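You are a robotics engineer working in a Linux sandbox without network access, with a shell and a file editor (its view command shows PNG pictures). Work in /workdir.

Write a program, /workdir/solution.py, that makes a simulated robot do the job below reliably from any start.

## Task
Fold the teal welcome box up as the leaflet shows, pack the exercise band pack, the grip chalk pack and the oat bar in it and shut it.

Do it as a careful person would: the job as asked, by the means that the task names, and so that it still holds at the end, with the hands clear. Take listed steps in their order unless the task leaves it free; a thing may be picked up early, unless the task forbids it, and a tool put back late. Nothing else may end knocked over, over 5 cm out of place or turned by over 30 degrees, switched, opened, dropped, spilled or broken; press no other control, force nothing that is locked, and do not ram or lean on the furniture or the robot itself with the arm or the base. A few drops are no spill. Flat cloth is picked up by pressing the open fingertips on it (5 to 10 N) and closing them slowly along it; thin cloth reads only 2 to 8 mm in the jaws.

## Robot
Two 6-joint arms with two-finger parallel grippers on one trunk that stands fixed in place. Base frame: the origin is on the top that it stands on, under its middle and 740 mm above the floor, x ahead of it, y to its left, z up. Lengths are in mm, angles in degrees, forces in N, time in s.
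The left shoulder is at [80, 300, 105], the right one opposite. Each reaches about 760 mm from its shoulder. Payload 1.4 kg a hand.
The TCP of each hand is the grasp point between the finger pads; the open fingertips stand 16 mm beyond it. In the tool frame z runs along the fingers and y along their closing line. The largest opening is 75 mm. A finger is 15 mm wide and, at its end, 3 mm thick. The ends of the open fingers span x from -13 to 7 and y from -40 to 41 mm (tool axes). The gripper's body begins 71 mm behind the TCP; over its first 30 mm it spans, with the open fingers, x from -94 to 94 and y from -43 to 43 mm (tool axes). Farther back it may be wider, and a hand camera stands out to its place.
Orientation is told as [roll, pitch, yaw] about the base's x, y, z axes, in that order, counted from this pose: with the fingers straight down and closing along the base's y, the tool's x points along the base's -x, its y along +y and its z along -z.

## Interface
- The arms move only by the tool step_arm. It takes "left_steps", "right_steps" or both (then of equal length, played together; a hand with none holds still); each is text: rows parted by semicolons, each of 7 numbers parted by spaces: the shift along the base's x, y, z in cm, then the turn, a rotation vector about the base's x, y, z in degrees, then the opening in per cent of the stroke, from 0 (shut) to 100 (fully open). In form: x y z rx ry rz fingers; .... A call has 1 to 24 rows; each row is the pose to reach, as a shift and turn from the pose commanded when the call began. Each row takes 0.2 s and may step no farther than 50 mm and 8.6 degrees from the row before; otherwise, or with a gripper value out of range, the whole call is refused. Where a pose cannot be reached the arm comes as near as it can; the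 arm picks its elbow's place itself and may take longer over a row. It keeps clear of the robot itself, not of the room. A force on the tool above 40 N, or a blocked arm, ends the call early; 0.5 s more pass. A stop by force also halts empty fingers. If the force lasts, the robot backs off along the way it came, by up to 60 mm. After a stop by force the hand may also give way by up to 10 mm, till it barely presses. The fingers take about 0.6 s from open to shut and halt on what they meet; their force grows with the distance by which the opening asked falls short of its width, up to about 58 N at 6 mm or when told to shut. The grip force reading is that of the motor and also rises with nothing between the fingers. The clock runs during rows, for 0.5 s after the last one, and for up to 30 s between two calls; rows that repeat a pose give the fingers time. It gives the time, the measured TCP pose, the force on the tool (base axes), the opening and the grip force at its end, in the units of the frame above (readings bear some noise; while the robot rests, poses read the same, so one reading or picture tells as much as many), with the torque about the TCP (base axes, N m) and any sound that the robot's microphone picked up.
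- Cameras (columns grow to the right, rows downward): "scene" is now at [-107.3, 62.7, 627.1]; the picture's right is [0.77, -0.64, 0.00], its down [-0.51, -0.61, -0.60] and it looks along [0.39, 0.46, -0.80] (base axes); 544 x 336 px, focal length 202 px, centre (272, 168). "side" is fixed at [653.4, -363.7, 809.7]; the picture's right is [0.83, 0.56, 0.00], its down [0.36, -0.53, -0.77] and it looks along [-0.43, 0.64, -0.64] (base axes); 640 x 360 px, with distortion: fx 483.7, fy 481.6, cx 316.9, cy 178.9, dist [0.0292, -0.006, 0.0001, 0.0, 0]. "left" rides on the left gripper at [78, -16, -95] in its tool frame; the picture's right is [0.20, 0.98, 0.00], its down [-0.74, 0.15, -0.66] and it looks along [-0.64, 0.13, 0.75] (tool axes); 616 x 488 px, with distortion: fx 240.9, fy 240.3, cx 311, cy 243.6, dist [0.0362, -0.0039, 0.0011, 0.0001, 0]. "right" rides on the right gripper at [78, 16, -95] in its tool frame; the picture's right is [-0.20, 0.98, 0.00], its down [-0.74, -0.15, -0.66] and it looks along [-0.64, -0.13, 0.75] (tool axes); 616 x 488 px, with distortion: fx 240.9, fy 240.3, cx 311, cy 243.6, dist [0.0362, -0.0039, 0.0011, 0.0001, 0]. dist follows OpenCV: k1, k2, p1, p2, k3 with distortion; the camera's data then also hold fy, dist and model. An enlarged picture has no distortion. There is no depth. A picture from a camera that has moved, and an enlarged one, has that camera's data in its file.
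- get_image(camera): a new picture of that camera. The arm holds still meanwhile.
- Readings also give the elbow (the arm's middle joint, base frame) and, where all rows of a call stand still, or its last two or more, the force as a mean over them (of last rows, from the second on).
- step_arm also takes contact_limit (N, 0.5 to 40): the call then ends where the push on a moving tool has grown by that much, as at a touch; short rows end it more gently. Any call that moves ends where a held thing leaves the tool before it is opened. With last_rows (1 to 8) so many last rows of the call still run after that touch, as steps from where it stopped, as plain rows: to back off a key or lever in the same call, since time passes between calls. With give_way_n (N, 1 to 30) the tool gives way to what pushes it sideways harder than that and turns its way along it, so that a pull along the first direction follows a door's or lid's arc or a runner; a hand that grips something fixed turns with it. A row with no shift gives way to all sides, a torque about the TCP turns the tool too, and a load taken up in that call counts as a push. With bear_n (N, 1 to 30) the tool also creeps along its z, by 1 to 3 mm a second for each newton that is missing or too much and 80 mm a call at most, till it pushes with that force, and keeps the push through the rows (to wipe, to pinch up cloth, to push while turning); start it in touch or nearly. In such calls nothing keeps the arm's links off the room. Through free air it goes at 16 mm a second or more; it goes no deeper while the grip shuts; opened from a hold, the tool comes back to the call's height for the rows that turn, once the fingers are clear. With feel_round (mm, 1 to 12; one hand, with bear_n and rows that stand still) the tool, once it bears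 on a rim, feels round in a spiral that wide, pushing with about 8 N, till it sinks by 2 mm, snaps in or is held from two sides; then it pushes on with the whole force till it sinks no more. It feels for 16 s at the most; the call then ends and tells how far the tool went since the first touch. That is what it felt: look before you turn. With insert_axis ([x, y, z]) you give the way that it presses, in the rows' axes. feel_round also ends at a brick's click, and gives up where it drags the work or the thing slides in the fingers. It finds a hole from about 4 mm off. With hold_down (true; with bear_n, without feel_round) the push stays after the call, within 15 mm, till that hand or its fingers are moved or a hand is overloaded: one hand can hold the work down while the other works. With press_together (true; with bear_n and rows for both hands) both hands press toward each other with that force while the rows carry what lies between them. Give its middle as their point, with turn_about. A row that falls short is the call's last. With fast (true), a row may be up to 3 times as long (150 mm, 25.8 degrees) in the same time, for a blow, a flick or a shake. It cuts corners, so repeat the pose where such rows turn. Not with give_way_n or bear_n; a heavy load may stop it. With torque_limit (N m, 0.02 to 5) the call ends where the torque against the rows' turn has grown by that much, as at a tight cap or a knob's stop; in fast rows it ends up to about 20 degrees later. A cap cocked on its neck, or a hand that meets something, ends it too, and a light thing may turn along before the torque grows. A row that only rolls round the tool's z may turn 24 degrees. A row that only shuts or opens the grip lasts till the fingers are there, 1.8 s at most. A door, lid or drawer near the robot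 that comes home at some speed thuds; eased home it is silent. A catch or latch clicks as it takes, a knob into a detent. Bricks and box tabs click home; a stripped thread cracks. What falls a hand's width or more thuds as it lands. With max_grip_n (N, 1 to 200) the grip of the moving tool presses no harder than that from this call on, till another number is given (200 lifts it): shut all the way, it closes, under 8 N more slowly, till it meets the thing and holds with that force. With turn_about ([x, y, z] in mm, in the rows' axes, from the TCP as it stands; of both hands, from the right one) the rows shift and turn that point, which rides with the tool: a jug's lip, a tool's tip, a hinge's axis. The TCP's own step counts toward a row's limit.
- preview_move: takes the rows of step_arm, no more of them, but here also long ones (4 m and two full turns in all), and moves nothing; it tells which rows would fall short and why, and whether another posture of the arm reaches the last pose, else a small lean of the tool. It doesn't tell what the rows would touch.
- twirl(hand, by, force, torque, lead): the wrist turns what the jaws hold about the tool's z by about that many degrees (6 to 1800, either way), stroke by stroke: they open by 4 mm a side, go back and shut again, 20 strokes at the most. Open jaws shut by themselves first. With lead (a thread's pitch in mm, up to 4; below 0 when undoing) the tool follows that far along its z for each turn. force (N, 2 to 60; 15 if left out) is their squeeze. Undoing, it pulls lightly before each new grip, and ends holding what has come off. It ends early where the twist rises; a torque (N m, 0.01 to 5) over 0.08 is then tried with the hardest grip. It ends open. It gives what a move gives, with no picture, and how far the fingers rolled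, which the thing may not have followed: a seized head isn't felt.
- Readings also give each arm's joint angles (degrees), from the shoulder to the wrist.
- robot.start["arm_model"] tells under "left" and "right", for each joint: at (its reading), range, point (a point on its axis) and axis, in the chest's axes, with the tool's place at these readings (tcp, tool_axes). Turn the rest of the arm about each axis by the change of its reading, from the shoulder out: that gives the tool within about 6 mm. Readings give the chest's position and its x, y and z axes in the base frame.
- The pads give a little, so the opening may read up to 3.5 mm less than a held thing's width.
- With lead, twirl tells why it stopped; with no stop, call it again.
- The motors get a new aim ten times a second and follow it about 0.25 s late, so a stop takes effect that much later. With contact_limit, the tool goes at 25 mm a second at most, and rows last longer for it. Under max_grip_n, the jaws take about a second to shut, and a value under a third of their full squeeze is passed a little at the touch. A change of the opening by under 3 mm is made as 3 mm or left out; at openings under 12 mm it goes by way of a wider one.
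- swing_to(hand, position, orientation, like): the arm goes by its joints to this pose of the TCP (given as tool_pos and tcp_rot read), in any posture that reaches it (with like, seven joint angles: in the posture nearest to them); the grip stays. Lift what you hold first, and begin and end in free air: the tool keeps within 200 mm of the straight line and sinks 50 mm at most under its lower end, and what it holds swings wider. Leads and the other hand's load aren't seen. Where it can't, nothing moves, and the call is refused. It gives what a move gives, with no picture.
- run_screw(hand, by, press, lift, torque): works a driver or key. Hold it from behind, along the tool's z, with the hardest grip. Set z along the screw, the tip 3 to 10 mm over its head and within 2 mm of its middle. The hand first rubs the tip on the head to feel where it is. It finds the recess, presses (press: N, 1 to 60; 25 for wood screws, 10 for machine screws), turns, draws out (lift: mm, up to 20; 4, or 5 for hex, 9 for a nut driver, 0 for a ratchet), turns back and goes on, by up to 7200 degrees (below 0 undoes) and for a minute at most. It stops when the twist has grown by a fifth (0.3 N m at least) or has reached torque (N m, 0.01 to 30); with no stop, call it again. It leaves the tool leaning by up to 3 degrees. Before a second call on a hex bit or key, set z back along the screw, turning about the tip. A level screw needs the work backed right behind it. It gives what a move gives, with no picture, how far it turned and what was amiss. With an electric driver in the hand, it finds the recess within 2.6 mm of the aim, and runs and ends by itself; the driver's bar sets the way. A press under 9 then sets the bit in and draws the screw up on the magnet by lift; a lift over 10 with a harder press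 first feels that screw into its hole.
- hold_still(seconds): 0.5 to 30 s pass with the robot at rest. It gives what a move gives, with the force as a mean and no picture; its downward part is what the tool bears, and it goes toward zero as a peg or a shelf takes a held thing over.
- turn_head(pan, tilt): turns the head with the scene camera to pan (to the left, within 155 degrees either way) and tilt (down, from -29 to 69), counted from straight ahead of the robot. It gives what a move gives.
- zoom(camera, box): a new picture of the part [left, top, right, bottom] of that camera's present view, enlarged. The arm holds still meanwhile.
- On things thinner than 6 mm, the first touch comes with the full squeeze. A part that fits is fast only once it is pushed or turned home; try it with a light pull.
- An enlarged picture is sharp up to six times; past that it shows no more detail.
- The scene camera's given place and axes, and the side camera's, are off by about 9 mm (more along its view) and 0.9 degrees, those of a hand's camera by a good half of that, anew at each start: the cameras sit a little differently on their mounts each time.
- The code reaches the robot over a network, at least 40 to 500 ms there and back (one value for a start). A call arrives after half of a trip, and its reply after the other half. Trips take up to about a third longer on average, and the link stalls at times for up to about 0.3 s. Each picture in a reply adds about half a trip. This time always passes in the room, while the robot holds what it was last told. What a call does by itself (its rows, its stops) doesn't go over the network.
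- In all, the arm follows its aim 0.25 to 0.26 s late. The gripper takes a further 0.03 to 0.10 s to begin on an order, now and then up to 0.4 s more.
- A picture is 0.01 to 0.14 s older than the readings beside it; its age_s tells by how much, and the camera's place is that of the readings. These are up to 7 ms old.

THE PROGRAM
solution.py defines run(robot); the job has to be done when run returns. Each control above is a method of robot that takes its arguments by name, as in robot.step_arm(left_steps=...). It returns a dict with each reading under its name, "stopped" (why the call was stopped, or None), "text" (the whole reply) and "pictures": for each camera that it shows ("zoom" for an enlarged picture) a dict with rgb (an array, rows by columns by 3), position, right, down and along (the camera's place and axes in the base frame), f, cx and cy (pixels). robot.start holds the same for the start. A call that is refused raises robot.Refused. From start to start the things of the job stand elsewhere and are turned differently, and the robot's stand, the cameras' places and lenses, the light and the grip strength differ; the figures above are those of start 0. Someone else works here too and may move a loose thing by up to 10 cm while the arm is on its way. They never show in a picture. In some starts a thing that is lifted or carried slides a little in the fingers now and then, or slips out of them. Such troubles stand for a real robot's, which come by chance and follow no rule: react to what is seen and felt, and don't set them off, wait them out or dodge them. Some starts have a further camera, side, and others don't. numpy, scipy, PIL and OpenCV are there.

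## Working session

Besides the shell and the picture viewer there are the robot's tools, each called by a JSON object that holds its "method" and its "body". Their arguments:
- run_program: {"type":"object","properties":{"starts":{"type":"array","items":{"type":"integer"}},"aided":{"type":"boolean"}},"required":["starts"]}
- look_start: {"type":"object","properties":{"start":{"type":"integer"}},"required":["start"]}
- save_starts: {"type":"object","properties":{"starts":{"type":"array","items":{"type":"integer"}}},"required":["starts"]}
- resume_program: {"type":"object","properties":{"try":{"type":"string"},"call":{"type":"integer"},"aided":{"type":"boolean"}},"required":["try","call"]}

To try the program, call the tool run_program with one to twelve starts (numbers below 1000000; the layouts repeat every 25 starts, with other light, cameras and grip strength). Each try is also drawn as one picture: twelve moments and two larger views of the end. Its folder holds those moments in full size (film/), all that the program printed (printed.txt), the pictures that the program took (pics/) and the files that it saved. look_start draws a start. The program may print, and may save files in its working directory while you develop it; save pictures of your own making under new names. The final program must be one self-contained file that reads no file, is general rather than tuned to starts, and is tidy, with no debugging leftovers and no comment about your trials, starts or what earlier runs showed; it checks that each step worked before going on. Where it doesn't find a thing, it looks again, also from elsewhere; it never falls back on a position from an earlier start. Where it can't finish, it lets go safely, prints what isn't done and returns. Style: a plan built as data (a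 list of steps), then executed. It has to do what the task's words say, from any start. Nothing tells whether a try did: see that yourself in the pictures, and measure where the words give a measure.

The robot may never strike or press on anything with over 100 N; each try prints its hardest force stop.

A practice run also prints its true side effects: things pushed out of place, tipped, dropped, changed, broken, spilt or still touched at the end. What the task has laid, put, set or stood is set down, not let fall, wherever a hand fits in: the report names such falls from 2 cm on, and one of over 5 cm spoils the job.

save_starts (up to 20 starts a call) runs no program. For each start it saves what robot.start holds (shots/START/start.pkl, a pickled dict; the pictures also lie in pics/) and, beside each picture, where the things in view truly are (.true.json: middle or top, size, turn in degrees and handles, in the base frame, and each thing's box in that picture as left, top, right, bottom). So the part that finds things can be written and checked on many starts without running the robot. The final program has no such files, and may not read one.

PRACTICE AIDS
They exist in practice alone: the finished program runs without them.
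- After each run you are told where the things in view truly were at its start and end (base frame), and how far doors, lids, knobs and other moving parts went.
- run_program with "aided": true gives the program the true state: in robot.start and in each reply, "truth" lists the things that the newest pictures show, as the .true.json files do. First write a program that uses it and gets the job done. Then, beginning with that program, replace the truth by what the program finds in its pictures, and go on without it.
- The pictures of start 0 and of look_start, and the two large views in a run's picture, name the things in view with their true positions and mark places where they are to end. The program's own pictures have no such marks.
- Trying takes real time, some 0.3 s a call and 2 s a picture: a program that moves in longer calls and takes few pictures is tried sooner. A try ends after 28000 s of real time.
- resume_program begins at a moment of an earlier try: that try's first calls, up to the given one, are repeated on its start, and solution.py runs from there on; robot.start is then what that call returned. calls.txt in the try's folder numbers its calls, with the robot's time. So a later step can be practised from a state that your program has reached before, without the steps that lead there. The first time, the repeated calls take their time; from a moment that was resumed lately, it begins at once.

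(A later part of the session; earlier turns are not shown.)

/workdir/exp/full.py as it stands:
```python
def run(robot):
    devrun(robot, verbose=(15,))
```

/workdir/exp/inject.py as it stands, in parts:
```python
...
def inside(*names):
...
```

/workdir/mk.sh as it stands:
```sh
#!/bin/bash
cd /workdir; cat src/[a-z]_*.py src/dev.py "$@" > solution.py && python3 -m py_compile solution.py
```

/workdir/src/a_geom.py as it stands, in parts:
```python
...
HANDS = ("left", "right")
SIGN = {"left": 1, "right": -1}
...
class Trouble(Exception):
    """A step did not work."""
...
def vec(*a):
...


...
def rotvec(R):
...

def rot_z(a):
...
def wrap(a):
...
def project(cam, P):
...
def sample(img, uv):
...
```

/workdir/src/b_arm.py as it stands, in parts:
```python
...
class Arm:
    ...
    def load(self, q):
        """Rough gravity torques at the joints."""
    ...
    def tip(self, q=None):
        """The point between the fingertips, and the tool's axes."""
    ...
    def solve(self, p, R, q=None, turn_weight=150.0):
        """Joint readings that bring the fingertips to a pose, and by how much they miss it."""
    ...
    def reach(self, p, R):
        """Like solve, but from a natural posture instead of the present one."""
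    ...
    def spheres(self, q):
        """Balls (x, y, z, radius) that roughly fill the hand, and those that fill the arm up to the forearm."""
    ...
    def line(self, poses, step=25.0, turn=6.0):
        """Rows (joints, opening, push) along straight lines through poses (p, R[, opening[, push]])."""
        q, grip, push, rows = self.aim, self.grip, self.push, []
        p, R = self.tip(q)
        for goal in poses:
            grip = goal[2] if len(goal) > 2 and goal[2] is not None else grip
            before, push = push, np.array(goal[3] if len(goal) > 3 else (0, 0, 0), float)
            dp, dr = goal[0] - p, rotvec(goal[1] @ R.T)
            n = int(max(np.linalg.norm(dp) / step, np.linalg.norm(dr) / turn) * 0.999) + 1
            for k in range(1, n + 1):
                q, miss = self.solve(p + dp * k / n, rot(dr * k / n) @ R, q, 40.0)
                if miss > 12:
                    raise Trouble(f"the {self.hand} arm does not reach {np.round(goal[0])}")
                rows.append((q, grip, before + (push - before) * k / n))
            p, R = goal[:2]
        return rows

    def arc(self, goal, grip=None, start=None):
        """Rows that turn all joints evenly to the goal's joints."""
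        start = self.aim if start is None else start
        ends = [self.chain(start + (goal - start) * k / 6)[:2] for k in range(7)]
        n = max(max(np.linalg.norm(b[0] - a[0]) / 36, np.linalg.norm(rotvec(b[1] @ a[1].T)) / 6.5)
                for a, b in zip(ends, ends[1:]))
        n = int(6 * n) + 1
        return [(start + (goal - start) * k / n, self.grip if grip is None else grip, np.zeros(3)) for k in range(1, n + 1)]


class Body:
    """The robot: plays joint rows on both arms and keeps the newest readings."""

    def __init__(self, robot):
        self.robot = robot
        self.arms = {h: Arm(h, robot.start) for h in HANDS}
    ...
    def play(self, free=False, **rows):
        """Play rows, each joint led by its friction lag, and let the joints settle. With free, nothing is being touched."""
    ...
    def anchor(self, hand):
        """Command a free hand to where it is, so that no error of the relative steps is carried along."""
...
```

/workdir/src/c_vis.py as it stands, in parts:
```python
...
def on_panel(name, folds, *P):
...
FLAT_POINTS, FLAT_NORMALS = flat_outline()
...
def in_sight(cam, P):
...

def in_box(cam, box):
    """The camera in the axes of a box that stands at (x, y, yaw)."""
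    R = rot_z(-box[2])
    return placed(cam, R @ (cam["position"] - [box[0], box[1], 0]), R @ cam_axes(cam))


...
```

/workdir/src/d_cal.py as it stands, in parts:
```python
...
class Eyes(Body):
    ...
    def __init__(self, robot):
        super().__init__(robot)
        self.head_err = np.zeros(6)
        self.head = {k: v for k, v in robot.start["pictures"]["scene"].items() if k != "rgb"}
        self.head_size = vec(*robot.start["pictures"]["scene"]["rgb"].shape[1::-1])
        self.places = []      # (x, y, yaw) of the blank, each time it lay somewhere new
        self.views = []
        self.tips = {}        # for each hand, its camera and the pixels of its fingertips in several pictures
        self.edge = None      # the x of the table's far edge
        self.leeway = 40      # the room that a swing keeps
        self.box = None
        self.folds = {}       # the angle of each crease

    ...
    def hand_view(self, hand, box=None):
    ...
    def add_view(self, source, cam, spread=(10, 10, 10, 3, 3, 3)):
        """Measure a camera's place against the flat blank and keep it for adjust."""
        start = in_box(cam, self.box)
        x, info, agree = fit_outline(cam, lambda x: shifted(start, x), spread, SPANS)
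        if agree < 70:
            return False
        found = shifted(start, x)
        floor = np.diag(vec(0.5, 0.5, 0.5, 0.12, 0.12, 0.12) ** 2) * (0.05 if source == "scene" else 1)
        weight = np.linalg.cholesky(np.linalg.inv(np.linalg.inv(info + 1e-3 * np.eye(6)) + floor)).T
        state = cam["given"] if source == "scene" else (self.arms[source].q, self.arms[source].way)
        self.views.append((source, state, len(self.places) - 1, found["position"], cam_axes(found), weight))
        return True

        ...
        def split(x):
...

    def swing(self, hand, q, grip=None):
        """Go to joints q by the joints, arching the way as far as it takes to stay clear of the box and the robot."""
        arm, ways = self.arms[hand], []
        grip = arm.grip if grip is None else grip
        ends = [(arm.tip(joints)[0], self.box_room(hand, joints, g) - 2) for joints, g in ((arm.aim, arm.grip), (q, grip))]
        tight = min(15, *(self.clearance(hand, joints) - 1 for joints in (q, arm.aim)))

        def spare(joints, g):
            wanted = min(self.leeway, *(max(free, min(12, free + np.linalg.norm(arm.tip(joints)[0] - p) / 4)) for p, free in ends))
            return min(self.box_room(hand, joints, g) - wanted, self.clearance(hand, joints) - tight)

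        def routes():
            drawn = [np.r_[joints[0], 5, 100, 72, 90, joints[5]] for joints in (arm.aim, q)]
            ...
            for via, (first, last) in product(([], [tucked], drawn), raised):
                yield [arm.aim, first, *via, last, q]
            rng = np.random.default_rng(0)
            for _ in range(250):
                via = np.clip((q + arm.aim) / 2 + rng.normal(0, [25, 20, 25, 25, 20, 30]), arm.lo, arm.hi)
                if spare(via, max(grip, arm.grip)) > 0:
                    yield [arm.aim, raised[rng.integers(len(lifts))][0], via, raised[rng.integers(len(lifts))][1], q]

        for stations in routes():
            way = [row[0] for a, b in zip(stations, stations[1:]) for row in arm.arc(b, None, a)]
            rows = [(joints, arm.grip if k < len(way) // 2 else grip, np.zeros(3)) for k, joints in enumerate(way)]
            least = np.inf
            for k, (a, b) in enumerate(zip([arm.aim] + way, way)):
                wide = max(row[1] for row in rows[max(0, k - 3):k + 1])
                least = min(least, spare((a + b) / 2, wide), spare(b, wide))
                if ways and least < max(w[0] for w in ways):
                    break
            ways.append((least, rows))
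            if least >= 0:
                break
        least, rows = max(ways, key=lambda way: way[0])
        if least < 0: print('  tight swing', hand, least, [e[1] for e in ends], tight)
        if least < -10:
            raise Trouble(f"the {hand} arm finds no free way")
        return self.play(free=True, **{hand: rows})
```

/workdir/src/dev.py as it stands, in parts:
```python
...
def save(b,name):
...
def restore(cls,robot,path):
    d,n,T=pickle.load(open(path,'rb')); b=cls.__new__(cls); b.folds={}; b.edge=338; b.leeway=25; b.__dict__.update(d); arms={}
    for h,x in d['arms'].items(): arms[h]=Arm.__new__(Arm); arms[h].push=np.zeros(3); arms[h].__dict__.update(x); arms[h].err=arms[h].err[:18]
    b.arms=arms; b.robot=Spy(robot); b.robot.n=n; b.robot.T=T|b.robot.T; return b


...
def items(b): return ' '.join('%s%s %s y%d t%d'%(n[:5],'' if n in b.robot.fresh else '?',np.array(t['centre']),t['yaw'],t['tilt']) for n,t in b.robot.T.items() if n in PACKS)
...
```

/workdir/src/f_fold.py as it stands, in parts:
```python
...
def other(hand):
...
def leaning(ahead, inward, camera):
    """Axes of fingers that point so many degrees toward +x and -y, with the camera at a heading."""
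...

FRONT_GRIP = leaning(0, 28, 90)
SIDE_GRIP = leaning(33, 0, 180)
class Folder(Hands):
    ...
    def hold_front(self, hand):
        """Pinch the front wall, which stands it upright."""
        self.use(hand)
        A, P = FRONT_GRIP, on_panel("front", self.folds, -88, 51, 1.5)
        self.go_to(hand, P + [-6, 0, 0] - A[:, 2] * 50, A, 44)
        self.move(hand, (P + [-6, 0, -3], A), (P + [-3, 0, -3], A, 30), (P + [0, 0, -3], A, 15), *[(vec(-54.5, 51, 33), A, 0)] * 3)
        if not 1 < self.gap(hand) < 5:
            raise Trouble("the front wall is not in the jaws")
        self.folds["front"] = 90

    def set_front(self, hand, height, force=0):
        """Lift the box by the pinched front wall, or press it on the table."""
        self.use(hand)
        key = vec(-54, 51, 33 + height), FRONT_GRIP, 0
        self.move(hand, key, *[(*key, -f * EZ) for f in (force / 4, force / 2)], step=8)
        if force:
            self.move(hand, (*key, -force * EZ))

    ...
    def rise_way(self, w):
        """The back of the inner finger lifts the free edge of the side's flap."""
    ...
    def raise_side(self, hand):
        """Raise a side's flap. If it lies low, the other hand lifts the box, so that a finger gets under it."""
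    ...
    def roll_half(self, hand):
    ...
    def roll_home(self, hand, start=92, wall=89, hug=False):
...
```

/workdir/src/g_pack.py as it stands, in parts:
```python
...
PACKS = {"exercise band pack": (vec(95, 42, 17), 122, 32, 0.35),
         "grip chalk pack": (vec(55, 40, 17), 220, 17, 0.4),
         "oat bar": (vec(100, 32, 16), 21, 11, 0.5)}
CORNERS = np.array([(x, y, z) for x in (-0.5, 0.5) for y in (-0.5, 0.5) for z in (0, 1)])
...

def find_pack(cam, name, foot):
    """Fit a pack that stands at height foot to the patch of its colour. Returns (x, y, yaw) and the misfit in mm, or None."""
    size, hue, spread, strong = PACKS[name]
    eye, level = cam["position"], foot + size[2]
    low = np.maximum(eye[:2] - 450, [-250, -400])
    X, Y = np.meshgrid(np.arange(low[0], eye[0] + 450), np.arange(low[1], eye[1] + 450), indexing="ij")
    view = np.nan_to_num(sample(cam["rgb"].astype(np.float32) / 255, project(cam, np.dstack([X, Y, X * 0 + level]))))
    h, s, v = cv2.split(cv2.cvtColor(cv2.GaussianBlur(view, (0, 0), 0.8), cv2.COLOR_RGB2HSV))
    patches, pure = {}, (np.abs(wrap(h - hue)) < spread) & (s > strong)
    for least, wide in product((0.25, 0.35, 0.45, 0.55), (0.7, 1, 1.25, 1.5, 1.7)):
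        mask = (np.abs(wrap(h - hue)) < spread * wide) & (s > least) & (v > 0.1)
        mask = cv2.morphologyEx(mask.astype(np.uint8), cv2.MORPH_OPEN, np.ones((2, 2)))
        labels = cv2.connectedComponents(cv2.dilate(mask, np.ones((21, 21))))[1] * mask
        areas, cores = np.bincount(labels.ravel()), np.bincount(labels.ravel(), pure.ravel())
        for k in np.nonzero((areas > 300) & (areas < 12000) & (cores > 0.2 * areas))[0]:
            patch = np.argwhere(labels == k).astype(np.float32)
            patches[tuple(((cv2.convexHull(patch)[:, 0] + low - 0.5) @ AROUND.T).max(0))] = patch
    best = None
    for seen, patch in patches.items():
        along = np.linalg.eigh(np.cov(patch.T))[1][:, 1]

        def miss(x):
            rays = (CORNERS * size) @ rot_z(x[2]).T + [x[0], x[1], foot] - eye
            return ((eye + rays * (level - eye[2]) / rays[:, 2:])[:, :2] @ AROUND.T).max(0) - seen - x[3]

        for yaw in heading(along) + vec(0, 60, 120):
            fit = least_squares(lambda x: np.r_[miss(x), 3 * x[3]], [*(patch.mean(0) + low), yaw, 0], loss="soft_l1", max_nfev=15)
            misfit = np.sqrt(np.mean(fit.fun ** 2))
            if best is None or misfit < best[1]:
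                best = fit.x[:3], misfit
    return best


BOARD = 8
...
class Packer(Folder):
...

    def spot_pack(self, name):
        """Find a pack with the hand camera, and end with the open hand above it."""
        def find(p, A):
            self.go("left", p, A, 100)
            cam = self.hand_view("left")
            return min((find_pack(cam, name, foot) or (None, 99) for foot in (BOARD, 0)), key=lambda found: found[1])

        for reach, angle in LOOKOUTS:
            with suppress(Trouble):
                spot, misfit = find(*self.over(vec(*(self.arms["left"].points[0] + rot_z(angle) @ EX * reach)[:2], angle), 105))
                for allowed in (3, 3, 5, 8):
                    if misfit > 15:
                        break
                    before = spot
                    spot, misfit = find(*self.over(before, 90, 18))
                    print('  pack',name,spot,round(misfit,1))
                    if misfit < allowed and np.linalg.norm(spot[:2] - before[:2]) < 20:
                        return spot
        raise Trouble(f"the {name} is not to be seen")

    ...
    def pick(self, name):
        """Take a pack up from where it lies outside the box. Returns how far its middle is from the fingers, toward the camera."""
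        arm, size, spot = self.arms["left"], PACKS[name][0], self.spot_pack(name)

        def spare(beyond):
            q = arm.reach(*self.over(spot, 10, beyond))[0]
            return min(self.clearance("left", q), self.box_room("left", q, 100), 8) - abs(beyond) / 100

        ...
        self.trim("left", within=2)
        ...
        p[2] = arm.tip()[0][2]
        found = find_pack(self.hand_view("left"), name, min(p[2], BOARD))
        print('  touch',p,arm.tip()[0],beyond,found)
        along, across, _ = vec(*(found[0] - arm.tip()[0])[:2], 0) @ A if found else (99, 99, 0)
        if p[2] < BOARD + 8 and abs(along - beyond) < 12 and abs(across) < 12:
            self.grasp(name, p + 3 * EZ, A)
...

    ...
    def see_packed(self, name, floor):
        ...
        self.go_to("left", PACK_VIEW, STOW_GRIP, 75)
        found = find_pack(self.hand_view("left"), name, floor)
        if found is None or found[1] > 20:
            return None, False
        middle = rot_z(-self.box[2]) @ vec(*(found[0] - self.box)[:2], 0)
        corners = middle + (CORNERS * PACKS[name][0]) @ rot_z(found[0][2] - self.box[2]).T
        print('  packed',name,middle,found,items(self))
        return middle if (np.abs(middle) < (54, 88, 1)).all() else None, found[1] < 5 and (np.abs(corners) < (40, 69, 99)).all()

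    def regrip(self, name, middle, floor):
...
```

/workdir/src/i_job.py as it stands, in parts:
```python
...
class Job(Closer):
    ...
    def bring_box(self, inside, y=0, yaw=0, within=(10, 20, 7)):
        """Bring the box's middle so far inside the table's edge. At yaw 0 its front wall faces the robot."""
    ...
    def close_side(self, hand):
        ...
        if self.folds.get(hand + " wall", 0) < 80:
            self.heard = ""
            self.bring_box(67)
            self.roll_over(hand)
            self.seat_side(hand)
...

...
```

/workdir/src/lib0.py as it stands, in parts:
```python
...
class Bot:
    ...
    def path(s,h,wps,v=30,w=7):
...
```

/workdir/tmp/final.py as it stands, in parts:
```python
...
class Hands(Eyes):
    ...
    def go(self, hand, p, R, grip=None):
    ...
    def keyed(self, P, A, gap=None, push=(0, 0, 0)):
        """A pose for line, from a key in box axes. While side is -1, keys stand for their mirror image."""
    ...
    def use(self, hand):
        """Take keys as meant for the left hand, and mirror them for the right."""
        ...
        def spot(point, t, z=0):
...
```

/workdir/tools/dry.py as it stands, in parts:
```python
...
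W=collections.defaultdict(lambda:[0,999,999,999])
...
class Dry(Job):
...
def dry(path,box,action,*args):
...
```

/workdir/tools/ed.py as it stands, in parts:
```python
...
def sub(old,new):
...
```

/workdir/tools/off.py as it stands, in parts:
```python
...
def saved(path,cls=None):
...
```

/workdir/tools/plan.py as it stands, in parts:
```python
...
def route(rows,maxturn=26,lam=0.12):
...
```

```bash
cd /workdir && cp -r src old/src_074 && cat > tmp/e1.py <<'EOF'
from ed import *
# ---- hue of the card
sub('''def in_box(cam, box):''','''def blank_hue(cam):
    """The hue of the flat blank, for a camera given in its axes."""
    P = FLAT_POINTS - 6 * FLAT_NORMALS
    colours = sample(cam["rgb"].astype(np.float32) / 255, project(cam, P[in_sight(cam, P)])[None])
    return cv2.cvtColor(np.nanmedian(colours, 1)[None], cv2.COLOR_RGB2HSV)[0, 0, 0]


def in_box(cam, box):''')
sub('''        self.edge = None      # the x''','''        self.hues = {}        # for each camera, the hue of the card in several pictures
        self.edge = None      # the x''')
sub('''        self.views.append((source, state,''','''        self.hues.setdefault(source, []).append(blank_hue(found))
        self.views.append((source, state,''')
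sub('''def find_pack(cam, name, foot):
    """Fit a pack that stands at height foot to the patch of its colour. Returns (x, y, yaw) and the misfit in mm, or None."""
''','''def find_pack(cam, name, foot, card):
    """Fit a pack that stands at height foot to the patch of its colour. Returns (x, y, yaw) and the misfit in mm.

    Hues near card, the box's own, are left out, and more so the greener ones that the box has inside."""
''')
sub('''    patches, pure = {}, (np.abs(wrap(h - hue)) < spread) & (s > strong)
''','''    s[(h > card - 25) & (h < card + 12)] = 0
    patches, pure = {}, (np.abs(wrap(h - hue)) < spread) & (s > strong)
''')
sub('''    best = None
    for seen, patch''','''    best = None, 99
    for seen, patch''')
sub('''            if best is None or misfit < best[1]:
                best = fit.x[:3], misfit''','''            if misfit < best[1]:
                best = fit.x[:3], misfit''')
sub('''    def spot_pack(self, name):
        """Find a pack with the hand camera, and end with the open hand above it."""
        def find(p, A):
            self.go("left", p, A, 100)
            cam = self.hand_view("left")
            return min((find_pack(cam, name, foot) or (None, 99) for foot in (BOARD, 0)), key=lambda found: found[1])
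''','''    def locate(self, name, *feet):
        """The place and the misfit of a pack in the hand camera's view, at the best fitting of the heights feet."""
        cam, card = self.hand_view("left"), np.median(self.hues["left"])
        return min((find_pack(cam, name, foot, card) for foot in feet), key=lambda found: found[1])

    def spot_pack(self, name):
        """Find a pack with the hand camera, and end with the open hand above it."""
        def find(p, A):
            self.go("left", p, A, 100)
            return self.locate(name, BOARD, 0)
''')
sub('''        found = find_pack(self.hand_view("left"), name, min(p[2], BOARD))
        print('  touch',p,arm.tip()[0],beyond,found)
        along, across, _ = vec(*(found[0] - arm.tip()[0])[:2], 0) @ A if found else (99, 99, 0)
''','''        spot = self.locate(name, min(p[2], BOARD))[0]
        print('  touch',p,arm.tip()[0],beyond,spot)
        along, across, _ = (99, 99, 0) if spot is None else vec(*(spot - arm.tip()[0])[:2], 0) @ A
''')
sub('''        found = find_pack(self.hand_view("left"), name, floor)
        if found is None or found[1] > 20:
            return None, False
        middle = rot_z(-self.box[2]) @ vec(*(found[0] - self.box)[:2], 0)
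        corners = middle + (CORNERS * PACKS[name][0]) @ rot_z(found[0][2] - self.box[2]).T
        print('  packed',name,middle,found,items(self))
        return middle if (np.abs(middle) < (54, 88, 1)).all() else None, found[1] < 5 and (np.abs(corners) < (40, 69, 99)).all()
''','''        spot, misfit = self.locate(name, floor)
        if misfit > 20:
            return None, False
        middle = rot_z(-self.box[2]) @ vec(*(spot - self.box)[:2], 0)
        corners = middle + (CORNERS * PACKS[name][0]) @ rot_z(spot[2] - self.box[2]).T
        print('  packed',name,middle,spot,misfit,np.median(self.hues['left']),items(self))
        return middle if (np.abs(middle) < (54, 88, 1)).all() else None, misfit < 5 and (np.abs(corners) < (40, 69, 99)).all()
''')
sub('''b.folds={}; b.edge=338;''','''b.folds={}; b.hues={'left':[177]}; b.edge=338;''')
# ---- swing
sub('''    def swing(self, hand, q, grip=None):
        """Go to joints q by the joints, arching the way as far as it takes to stay clear of the box and the robot."""
        arm, ways = self.arms[hand], []
        grip = arm.grip if grip is None else grip
''','''    def route(self, hand, q, grip, margin):
        """Rows to joints q, arched as far as it takes to stay clear of the box and the robot, and by margin of the joints' ends."""
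        arm, ways = self.arms[hand], []
''')
sub('''        for stations in routes():
''','''        for stations in routes():
            stations[1:-1] = [np.clip(joints, arm.lo + margin, arm.hi - margin) for joints in stations[1:-1]]
''')
sub('''        return self.play(free=True, **{hand: rows})
''','''        return rows

    def swing(self, hand, q, grip=None):
        """Go to joints q through free air. A way that the arm cannot follow is planned anew from where it ended."""
        arm = self.arms[hand]
        grip = arm.grip if grip is None else grip
        for margin in (4, 8, 12):
            stopped = self.play(free=True, **{hand: self.route(hand, q, grip, margin)})
            (p, R), (goal, A) = arm.tip(), arm.tip(q)
            if not stopped or np.linalg.norm(goal - p) < 15 and np.linalg.norm(rotvec(A @ R.T)) < 6:
                return
            print('  SWING cut',hand,margin,stopped,goal-p)
            if self.reply["stopped"]:
                break
            self.anchor(hand)
        raise Trouble(f"the {hand} arm is held up on its way")
''')
EOF
./py tmp/e1.py; grep -n "swing(" src/*.py; grep -l "out of reach\|would meet" runs/07[15]_start*/calls.txt runs/068*/printed.txt runs/07[234]*/printed.txt | head -40; grep -h "out of reach\|would meet" runs/06[78]*/printed.txt runs/07[234]*/printed.txt | cut -c1-230 | sed 's/[0-9]\+/N/g' | sort | uniq -c | sort -rn | head -20
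```

```text
src/d_cal.py:189:            if self.swing(hand, q, 100) is None and self.add_view(hand, self.hand_view(hand)):
src/d_cal.py:257:    def swing(self, hand, q, grip=None):
src/e_act.py:29:        self.swing(hand, q, grip)
runs/068_start27/printed.txt
runs/068_start31/printed.txt
runs/068_start32/printed.txt
runs/068_start33/printed.txt
runs/072_start52/printed.txt
runs/072_start55/printed.txt
runs/072_start56/printed.txt
runs/073_start52/printed.txt
runs/073_start54/printed.txt
runs/073_start56/printed.txt
runs/074_start52/printed.txt
runs/074_start57/printed.txt
runs/074_start59/printed.txt
    105   TEXT N right hand out of reach, approached as far as the arm can: row N (row N: the arm would meet the other arm; short by N.N mm and N.N degrees)
      8   TEXT N left hand out of reach, approached as far as the arm can: row N (row N: the arm would meet the other arm; short by N.N mm and N.N degrees)
      5   TEXT N right hand out of reach, approached as far as the arm can: row N (row N: joint N at its end (N is at the shoulder); short by N.N mm and N.N degrees)
      2   TEXT N right hand out of reach, approached as far as the arm can: row N (row N: the arm would meet the robot's body; short by N.N mm and N.N degrees)
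      2   TEXT N left hand out of reach, approached as far as the arm can: row N (row N: joint N at its end (N is at the shoulder); short by N.N mm and N.N degrees)
```

```bash
cd /workdir && cat > tmp/e2.py <<'EOF'
from ed import *
sub('''            if self.reply["stopped"]:
                break
            self.anchor(hand)''','''            if stopped != "out of reach":
                break
            self.anchor(hand)''')
sub('''            if self.swing(hand, q, 100) is None and self.add_view(hand, self.hand_view(hand)):
                taken += 1
''','''            try:
                self.swing(hand, q, 100)
            except Trouble:
                continue
            if self.add_view(hand, self.hand_view(hand)):
                taken += 1
''')
EOF
./py tmp/e2.py; for f in runs/068_start*/printed.txt runs/07[234]*/printed.txt; do awk -v f=$f '/^STEP/{s=$2} /out of reach/{k=($0~/other arm/)?"arm":(($0~/body/)?"body":"joint"); match($0,/short by [0-9.]+ mm and [0-9.]+/); c[s" "$3" "k]++; split(substr($0,RSTART,RLENGTH),a," "); if(a[3]>m[s" "$3" "k]) m[s" "$3" "k]=a[3]} END{for(k in c) printf "%s step %s n=%d max=%s\n", f, k, c[k], m[k]}' $f; done | sed 's#runs/##;s#/printed.txt##'; cat tmp/d1.py; cat tmp/d3.py
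```

```text
068_start27 step 7 right arm n=4 max=19.0
068_start31 step 7 right arm n=5 max=21.0
068_start31 step 7 right joint n=1 max=17.0
068_start32 step 7 right arm n=3 max=9.0
068_start33 step 7 right arm n=4 max=19.0
072_start52 step 7 right arm n=23 max=27.0
072_start55 step 7 right arm n=28 max=18.0
072_start56 step 1 right body n=1 max=4.0
072_start56 step 7 right arm n=8 max=42.0
072_start56 step 7 left arm n=2 max=41.0
073_start52 step 7 right arm n=6 max=24.0
073_start52 step 7 right joint n=2 max=26.0
073_start52 step 7 left arm n=6 max=35.0
073_start54 step 7 right arm n=1 max=4.0
073_start54 step 6 left joint n=2 max=14.0
073_start56 step 1 right body n=1 max=5.0
073_start56 step 7 right arm n=4 max=14.0
074_start52 step 7 right arm n=1 max=4.0
074_start57 step 7 right arm n=1 max=4.0
074_start59 step 7 right arm n=1 max=5.0
exec(open('/workdir/tools/dry.py').read())
Dry.gap=lambda s,h: 2.4
for s in (53,56):
  for hand in HANDS:
    for box in ((255,0,0),(268,0,0),(280,15,5),(258,-15,-5)):
      for wall,top,inner in ((50,52,26),(38,56,26),(52,51,60),(50,45,15)):
        def act(b):
            b.folds.update({'front':84,'back':80,hand+' wall':wall,hand+' top':top,hand+' inner':inner})
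            if hand=='right': b.folds.update({'left wall':90,'left top':85,'left inner':95,'front':90,'back':90}); b.hold_front('left'); 
            else: b.hold_back('right')
            W.clear()
            b.regain_side(hand,top+inner)
        b,msg=dry('073_start%d/s5.pkl'%s,box,act)
        if 'home' in msg: msg=''
        print(s,hand,box,wall,top+inner,msg,end=' '); report()
  break
exec(open('/workdir/tools/dry.py').read())
b=saved('074_start53/s6.pkl',Dry); b.box=vec(266,0,0)
def pose(hand,P,A,push=(0,0,0)):
    b.use(hand); p,R,_,f=b.keyed(P,A,0,np.array(push,float)); a=b.arms[hand]; q,m=a.reach(p,R); a.aim=q; return a.command(q,np.zeros(6),f)
def gap(ql,qr):
    L=np.vstack(b.arms['left'].spheres(ql)); R=np.vstack(b.arms['right'].spheres(qr))
    d=np.linalg.norm(L[:,None,:3]-R[None,:,:3],axis=2)-L[:,None,3]-R[None,:,3]; i,j=np.unravel_index(d.argmin(),d.shape)
    return '%.0f (L%d %s R%d %s)'%(d.min(),i,(L[i,:3]-[266,0,0]).round(),j,(R[j,:3]-[266,0,0]).round())
for y,z,lean in ((51,33,28),(55,41,28),(49,38,34),(45,41,42),(40,42,50)):
    ql=pose('left',vec(-54,y,z),leaning(0,lean,90),(0,0,-6))
    print(y,z,lean,'finger edge y at rim %.1f'%(y+(62-z)*np.tan(np.radians(lean))+7/cosd(lean)),'self %.0f'%room(b.arms['left'].spheres(ql)[0],b.arms['left'].spheres(ql)[1][:7]),[gap(ql,pose('right',*b.roll_way(a)[:2])) for a in (135,152)])
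```

```bash
cd /workdir && cat > tmp/d4.py <<'EOF'
exec(open('/workdir/tools/dry.py').read())
Dry.gap=lambda s,h: 2.4
for hand in HANDS:
    for box in ((255,0,0),(268,0,0),(280,20,7),(258,-20,-7),(258,20,-7),(280,-20,7),(245,0,0)):
        def act(b):
            b.folds.update({'front':78,'back':80})
            if hand=='right': b.folds.update({'left wall':90,'left top':85,'left inner':95,'front':90,'back':90})
            W.clear(); m=other(hand)
            b.hold_front(m); b.set_front(m,0,6); b.raise_side(hand); b.roll_half(hand)
            if hand=='right': b.roll_home(hand)
        b,msg=dry('074_start53/s5.pkl',box,act)
        if 'home' in msg: msg=''
        print(hand,box,msg,end=' '); print(' ; '.join('%s miss%.0f clr%.0f limb%.0f jl%.0f'%(k,*w) for k,w in W.items() if w[0]>2 or w[1]<30 or w[2]<10 or w[3]<3)); W.clear()
EOF
echo before; ./py tmp/d4.py; cat > tmp/e3.py <<'EOF'
from ed import *
sub('FRONT_GRIP = leaning(0, 28, 90)','FRONT_GRIP = leaning(0, 34, 90)')
sub('on_panel("front", self.folds, -88, 51, 1.5)','on_panel("front", self.folds, -93, 49, 1.5)')
sub('(vec(-54.5, 51, 33), A, 0)','(vec(-54.5, 49, 38), A, 0)')
sub('key = vec(-54, 51, 33 + height), FRONT_GRIP, 0','key = vec(-54, 49, 38 + height), FRONT_GRIP, 0')
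EOF
./py tmp/e3.py; echo after; ./py tmp/d4.py
```

```text
before
left (255, 0, 0)  hold_front<act:r miss0 clr18 limb70 jl17 ; raise_side<act:l miss0 clr12 limb120 jl18
left (268, 0, 0)  hold_front<act:r miss0 clr18 limb68 jl17 ; raise_side<act:l miss0 clr20 limb120 jl18
left (280, 20, 7)  hold_front<act:r miss0 clr19 limb61 jl17 ; raise_side<act:l miss0 clr5 limb118 jl18
left (258, -20, -7)  hold_front<act:r miss0 clr17 limb70 jl17 ; raise_side<act:l miss0 clr21 limb123 jl16
left (258, 20, -7)  hold_front<act:r miss0 clr18 limb73 jl18 ; raise_side<act:l miss0 clr22 limb126 jl10
left (280, -20, 7)  hold_front<act:r miss0 clr18 limb57 jl17 ; raise_side<act:l miss0 clr2 limb117 jl19
left (245, 0, 0)  hold_front<act:r miss0 clr17 limb71 jl17 ; raise_side<act:l miss0 clr4 limb119 jl18
right (255, 0, 0)  hold_front<act:l miss0 clr27 limb39 jl10 ; raise_side<act:r miss0 clr10 limb112 jl16 ; roll_home<act:r miss0 clr10 limb47 jl34
right (268, 0, 0)  hold_front<act:l miss0 clr27 limb37 jl10 ; raise_side<act:r miss0 clr15 limb112 jl16 ; roll_home<act:r miss0 clr12 limb45 jl35
right (280, 20, 7)  hold_front<act:l miss0 clr27 limb41 jl10 ; raise_side<act:r miss0 clr19 limb119 jl13 ; roll_home<act:r miss0 clr15 limb40 jl40
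right (258, -20, -7)  hold_front<act:l miss0 clr23 limb32 jl19 ; raise_side<act:r miss0 clr-15 limb107 jl16 ; roll_home<act:r miss0 clr11 limb52 jl32
right (258, 20, -7)  hold_front<act:l miss0 clr22 limb27 jl18 ; raise_side<act:r miss0 clr-18 limb104 jl17 ; roll_home<act:r miss0 clr8 limb55 jl40
right (280, -20, 7)  hold_front<act:l miss0 clr28 limb46 jl4 ; raise_side<act:r miss0 clr20 limb122 jl7 ; roll_home<act:r miss0 clr16 limb38 jl33
right (245, 0, 0)  hold_front<act:l miss0 clr27 limb40 jl10 ; raise_side<act:r miss0 clr2 limb111 jl16 ; roll_home<act:r miss0 clr8 limb48 jl33
after
left (255, 0, 0)  hold_front<act:r miss0 clr17 limb71 jl18 ; raise_side<act:l miss0 clr12 limb120 jl18
left (268, 0, 0)  hold_front<act:r miss0 clr18 limb69 jl18 ; raise_side<act:l miss0 clr20 limb120 jl18
left (280, 20, 7)  hold_front<act:r miss0 clr19 limb63 jl17 ; raise_side<act:l miss0 clr5 limb118 jl18
left (258, -20, -7)  hold_front<act:r miss0 clr16 limb76 jl18 ; raise_side<act:l miss0 clr21 limb123 jl16
left (258, 20, -7)  hold_front<act:r miss0 clr17 limb81 jl18 ; raise_side<act:l miss0 clr22 limb126 jl10
left (280, -20, 7)  hold_front<act:r miss0 clr18 limb59 jl17 ; raise_side<act:l miss0 clr2 limb117 jl19
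left (245, 0, 0)  hold_front<act:r miss0 clr17 limb72 jl18 ; raise_side<act:l miss0 clr4 limb119 jl18
right (255, 0, 0)  hold_front<act:l miss0 clr22 limb40 jl19 ; raise_side<act:r miss0 clr10 limb112 jl16 ; roll_home<act:r miss0 clr23 limb47 jl34
right (268, 0, 0)  hold_front<act:l miss0 clr22 limb38 jl19 ; raise_side<act:r miss0 clr15 limb112 jl16 ; roll_home<act:r miss0 clr25 limb45 jl35
right (280, 20, 7)  hold_front<act:l miss0 clr27 limb43 jl10 ; raise_side<act:r miss0 clr19 limb119 jl13
right (258, -20, -7)  hold_front<act:l miss0 clr23 limb34 jl19 ; raise_side<act:r miss0 clr-15 limb107 jl16 ; roll_home<act:r miss0 clr17 limb52 jl32
right (258, 20, -7)  hold_front<act:l miss0 clr22 limb29 jl18 ; raise_side<act:r miss0 clr-18 limb104 jl17 ; roll_home<act:r miss0 clr16 limb55 jl40
right (280, -20, 7)  hold_front<act:l miss0 clr27 limb48 jl10 ; raise_side<act:r miss0 clr20 limb122 jl7
right (245, 0, 0)  hold_front<act:l miss0 clr27 limb42 jl10 ; raise_side<act:r miss0 clr2 limb111 jl16 ; roll_home<act:r miss0 clr22 limb48 jl33
```

```bash
cd /workdir && cat > tmp/d5.py <<'EOF'
exec(open('/workdir/tools/dry.py').read())
Dry.gap=lambda s,h: 2.4
for hand in HANDS:
  for box in ((258,0,-7),(258,0,-4),(258,0,0),(258,0,4),(258,0,7),(270,0,-7),(270,0,7)):
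    b=saved('074_start53/s5.pkl',Dry); b.box=np.array(box,float); b.use(hand); a=b.arms[hand]
    out=[]
    P,A=b.rise_way(9)[:2]
    keys=[(P+[0,35,25],A),(P+[0,30,0],A),(P,A)]+[b.rise_way(w)[:2] for w in (20,30,45,60)]
    q=None
    for k in keys:
        p,R=b.keyed(*k)[:2]
        q,m=a.reach(p,R) if q is None else a.solve(p,R,q)
        own,limbs=a.spheres(q); d=np.linalg.norm(own[:,None,:3]-limbs[None,:7,:3],axis=2)-own[:,None,3]-limbs[None,:7,3]; i,j=np.unravel_index(d.argmin(),d.shape)
        out.append('%.0f(h%d,l%d)'%(d.min(),i,j))
    print(hand,box,*out)
EOF
./py tmp/d5.py; for f in runs/068_start*/printed.txt runs/074*/printed.txt; do awk '/^STEP 6/{s=1} /^STEP 8/{s=0} s&&/seen/{l=$0} s&&/before #/{print substr(l,1,50)}' $f | tr '\n' ' '; echo; done
```

```text
left (258, 0, -7) 48(h6,l3) 55(h6,l2) 49(h6,l2) 43(h6,l2) 41(h6,l3) 40(h6,l2) 52(h6,l2)
left (258, 0, -4) 38(h6,l2) 41(h6,l2) 37(h6,l2) 31(h6,l2) 29(h6,l2) 32(h6,l2) 48(h6,l2)
left (258, 0, 0) 18(h6,l2) 23(h6,l2) 22(h6,l2) 16(h6,l2) 15(h6,l2) 23(h6,l2) 46(h6,l2)
left (258, 0, 4) -2(h6,l2) 3(h6,l1) 4(h6,l1) 2(h6,l2) 3(h6,l2) 18(h6,l2) 46(h6,l2)
left (258, 0, 7) -16(h6,l2) -15(h6,l1) -10(h6,l1) -6(h6,l1) -4(h6,l2) 16(h6,l2) 48(h6,l2)
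left (270, 0, -7) 56(h6,l3) 63(h6,l3) 59(h6,l2) 53(h6,l3) 48(h6,l3) 49(h6,l3) 60(h6,l2)
left (270, 0, 7) -6(h6,l2) -3(h6,l1) 2(h6,l1) 3(h6,l2) 5(h6,l2) 23(h6,l2) 53(h6,l2)
right (258, 0, -7) -19(h6,l2) -15(h6,l1) -9(h6,l1) -7(h6,l2) -4(h6,l2) 18(h6,l2) 49(h6,l2)
right (258, 0, -4) -5(h6,l2) 1(h6,l2) 4(h6,l1) 0(h6,l2) 2(h6,l2) 19(h6,l2) 46(h6,l2)
right (258, 0, 0) 15(h6,l2) 18(h6,l2) 18(h6,l2) 13(h6,l2) 14(h6,l2) 23(h6,l2) 46(h6,l2)
right (258, 0, 4) 33(h6,l3) 37(h6,l2) 34(h6,l2) 29(h6,l2) 28(h6,l2) 32(h6,l2) 48(h6,l2)
right (258, 0, 7) 44(h6,l3) 51(h6,l3) 46(h6,l2) 41(h6,l2) 37(h6,l3) 38(h6,l3) 52(h6,l2)
right (270, 0, -7) -9(h6,l2) -3(h6,l1) 2(h6,l1) 1(h6,l2) 5(h6,l2) 24(h6,l2) 53(h6,l2)
right (270, 0, 7) 51(h6,l3) 57(h6,l3) 56(h6,l3) 48(h6,l3) 44(h6,l3) 45(h6,l3) 58(h6,l3)
  seen #255 [273.6   3.   -0.7] 193/217 f=91 b=68    seen #316 [271.7   2.6  -1.8] 187/216 f=90 b=89  
  seen #270 [271.6   1.5  -0.9] 185/216 f=91 b=68    seen #335 [271.8   0.7  -3.1] 191/214 f=90 b=89  
  seen #257 [278.5   1.1  -1.4] 189/217 f=90 b=68    seen #319 [277.5   3.   -1.6] 183/215 f=91 b=89  
  seen #273 [272.4   2.2  -0.4] 193/217 f=91 b=68    seen #337 [270.1   1.5  -2.2] 189/219 f=90 b=89  
  seen #269 [263.4   1.3  -0.3] 195/217 f=91 b=68    seen #331 [258.6  -2.8  -1.4] 190/221 f=90 b=89  
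  seen #263 [260.    2.   -0.6] 194/220 f=91 b=67    seen #333 [252.6  -3.3  -1. ] 180/214 f=90 b=89  
  seen #262 [266.8   2.6   0.2] 188/215 f=91 b=68    seen #337 [260.8   3.4  -0.7] 179/214 f=90 b=89  
  seen #267 [270.4   2.4  -0.9] 194/218 f=90 b=68    seen #326 [269.5   0.9  -2.1] 181/214 f=90 b=89  
  seen #265 [259.9   5.9  -0.6] 187/212 f=91 b=69    seen #329 [260.8   2.8  -1.9] 193/222 f=90 b=89  
  seen #273 [282.4   2.1  -0.9] 183/198 f=91 b=69    seen #327 [281.1  -1.1  -2.7] 190/218 f=90 b=89  
  seen #257 [273.8   3.4   0.1] 188/208 f=91 b=68    seen #322 [268.8   3.   -0.7] 197/224 f=90 b=90  
  seen #256 [270.6   5.7  -0.6] 185/214 f=91 b=68    seen #318 [271.2   3.1  -2.1] 185/216 f=90 b=89  
  seen #269 [265.    3.7  -0.3] 183/220 f=91 b=67    seen #372 [253.2   0.5  -1.7] 193/213 f=90 b=90  
  seen #264 [267.4   5.1   0.1] 183/214 f=91 b=68    seen #365 [265.1   1.6   0.3] 188/215 f=90 b=89  
  seen #269 [273.6   1.8   0.1] 191/212 f=91 b=68    seen #366 [273.   -2.8  -0.2] 189/219 f=90 b=89  
  seen #298 [268.   -1.8  -1.5] 193/209 f=91 b=67    seen #405 [258.7   0.5   0.4] 195/215 f=90 b=89  
  seen #256 [267.2  -0.5  -0.8] 188/211 f=91 b=66  
  seen #261 [274.5   3.2   2. ] 186/209 f=90 b=67    seen #359 [270.5  -4.3  -0.6] 193/216 f=90 b=89  
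  seen #275 [264.7   3.3  -0.4] 188/220 f=91 b=68    seen #369 [256.7  -2.   -1.2] 194/211 f=90 b=90  
  seen #324 [268.1  -0.5  -0.1] 183/209 f=91 b=68    seen #416 [257.1  -2.1  -1.1] 194/220 f=90 b=89  
```

```bash
cd /workdir && cat > tmp/e4.py <<'EOF'
from ed import *
sub('''            self.heard = ""
            self.bring_box(67)
''','''            self.heard = ""
            self.bring_box(67, 0, -2 * SIGN[hand], (10, 20, 5))
''')
EOF
./py tmp/e4.py; cat > tmp/hue2.py <<'EOF'
from off import *
import os
from multiprocessing import Pool
def raw(png):
    c=json.load(open(png[:-4]+'.json')); c={k:(np.array(v) if isinstance(v,list) else v) for k,v in c.items()}; c['rgb']=np.array(Image.open(png).convert('RGB')); return c
def hsv(f):
    a=np.array(Image.open(f).convert('RGB')).astype(np.float32)/255
    return cv2.split(cv2.cvtColor(cv2.GaussianBlur(a,(0,0),0.8),cv2.COLOR_RGB2HSV))
def one(d):
    fs=sorted(glob.glob(d+'/pics/*_left.png')); hs=[]
    for f in [f for f in fs if 0<int(os.path.basename(f)[:3])<90][:12]:
        h,s,v=hsv(f); m=(h>145)&(h<195)&(s>0.3)&(v>0.1)
        if m.sum()>3000: hs.append(np.median(h[m]))
    ref=np.median(hs); out=[]
    for f in [f for f in fs if int(os.path.basename(f)[:3])>400][:-1]:
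        c=raw(f); inbox=abs(c['position'][1]-130)<70 and c['position'][2]>190 and abs(c['right'][0])>0.9 and abs(c['position'][0]-230)<60
        row=[]
        for name,foot in zip(PACKS,(3,20,37) if inbox else (8,8,8)):
            if name=='oat bar': continue
            a,b=find_pack(c,name,foot,999),find_pack(c,name,foot,ref)
            if a[1]<20 or b[1]<20:
                dd=np.linalg.norm(a[0][:2]-b[0][:2]) if b[0] is not None and a[0] is not None else -1
                if abs(a[1]-b[1])>0.3 or dd>0.7: row.append('%s %.1f->%.1f d%.0f'%(name[:4],a[1],b[1],dd))
        if row: out.append('%s%s:'%(os.path.basename(f)[:3],'*' if inbox else '')+','.join(row))
    return '%s ref%.0f '%(os.path.basename(d),ref)+' | '.join(out)
with Pool(4) as p:
    for l in p.map(one,sorted(glob.glob('/workdir/runs/075_start*'))): print(l)
EOF
nproc; time ./py tmp/hue2.py
```

```text
2
075_start64 ref177 471*:exer 1.8->2.4 d0 | 495*:exer 4.1->9.3 d285 | 522*:exer 4.6->9.6 d277
075_start65 ref173 468*:exer 7.0->14.5 d161 | 493*:exer 9.0->99.0 d-1
075_start66 ref188 468*:exer 1.8->2.1 d1 | 495*:exer 13.9->14.0 d2 | 521*:exer 14.4->99.0 d-1
075_start67 ref170 453*:exer 0.7->0.8 d2 | 480*:exer 12.4->14.2 d30 | 509*:exer 9.7->99.0 d-1
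075_start68 ref174 524*:exer 6.2->14.0 d73 | 552*:exer 14.6->99.0 d-1
075_start69 ref179 460*:exer 0.7->1.4 d1 | 485*:exer 8.0->13.7 d12 | 513*:exer 5.9->13.7 d32
075_start70 ref179 437:exer 1.9->2.3 d1 | 439:exer 0.4->0.7 d1 | 443:exer 1.4->1.7 d1 | 489*:exer 6.0->13.8 d38 | 516*:exer 4.6->14.0 d39
075_start71 ref180 496*:exer 13.4->14.0 d3 | 522*:exer 14.0->99.0 d-1
075_start72 ref168 549:exer 1.9->2.9 d13 | 567:exer 7.9->14.4 d138 | 581:exer 8.2->13.7 d127 | 591:exer 7.5->14.8 d137 | 604:exer 7.6->14.1 d147 | 632:exer 7.0->14.4 d151 | 660:exer 5.6->14.0 d152
075_start73 ref178 486*:exer 3.8->13.8 d2
075_start74 ref184 459*:exer 0.8->1.1 d1 | 486*:exer 0.6->13.2 d38
075_start75 ref174 488*:exer 7.1->14.4 d44 | 518*:exer 4.0->99.0 d-1
real	3m54.144s
user	6m44.765s
sys	0m18.743s
```

```bash
cd /workdir && cat > tmp/hue3.py <<'EOF'
from off import *
def raw(png):
    c=json.load(open(png[:-4]+'.json')); c={k:(np.array(v) if isinstance(v,list) else v) for k,v in c.items()}; c['rgb']=np.array(Image.open(png).convert('RGB')); return c
ims=[]
for n,foot in ((549,8),(567,3),(604,3)):
    c=raw('/workdir/runs/075_start72/pics/%d_left.png'%n); im=c['rgb'].copy()
    for card,col in ((999,(255,0,0)),(168,(255,255,0))):
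        x,m=find_pack(c,'exercise band pack',foot,card); print(n,card,x,m)
        P=(CORNERS*PACKS['exercise band pack'][0])@rot_z(x[2]).T+[x[0],x[1],foot]
        cv2.polylines(im,[cv2.convexHull(np.round(project(c,P)).astype(np.int32))],True,col,1)
    ims.append(im[:330])
Image.fromarray(np.hstack(ims)).save('/workdir/tmp/m.png')
EOF
./py tmp/hue3.py
```

```text
549 999 [231.5 100.2 271.6] 1.949764459831997
549 168 [229.5 113.3  91.5] 2.927003670194959
567 999 [222.3 -64.   93.4] 7.586321411828597
567 168 [242.2  65.8   6.9] 13.949680195469433
604 999 [216.  -81.1  86.3] 7.418622396612067
604 168 [ 247.4   69.3 -169.1] 13.720857024456738
```

View /workdir/tmp/m.png

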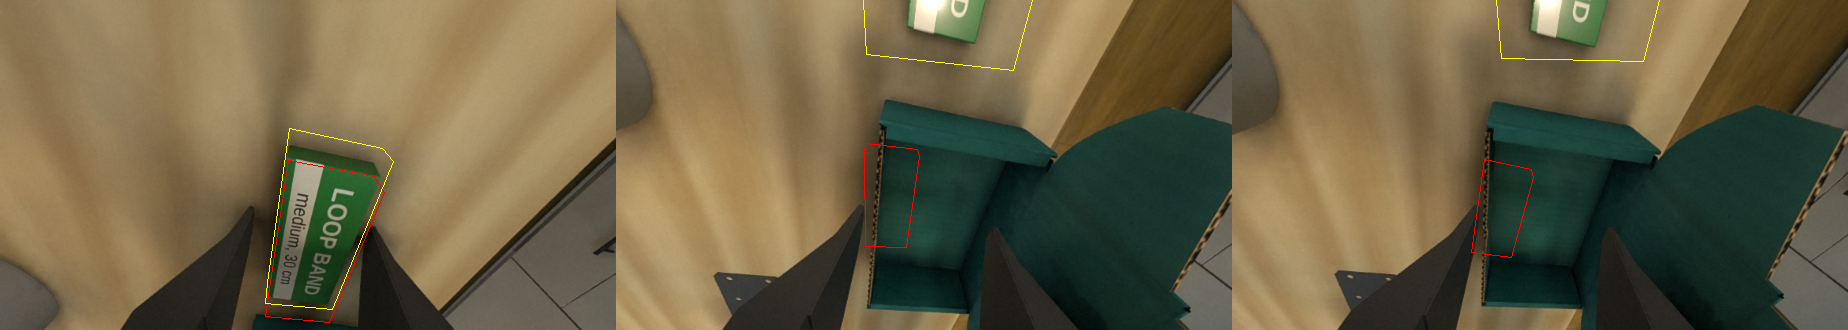

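```bash
cd /workdir && ./mk.sh exp/full.py
```

```text
(no output)
```

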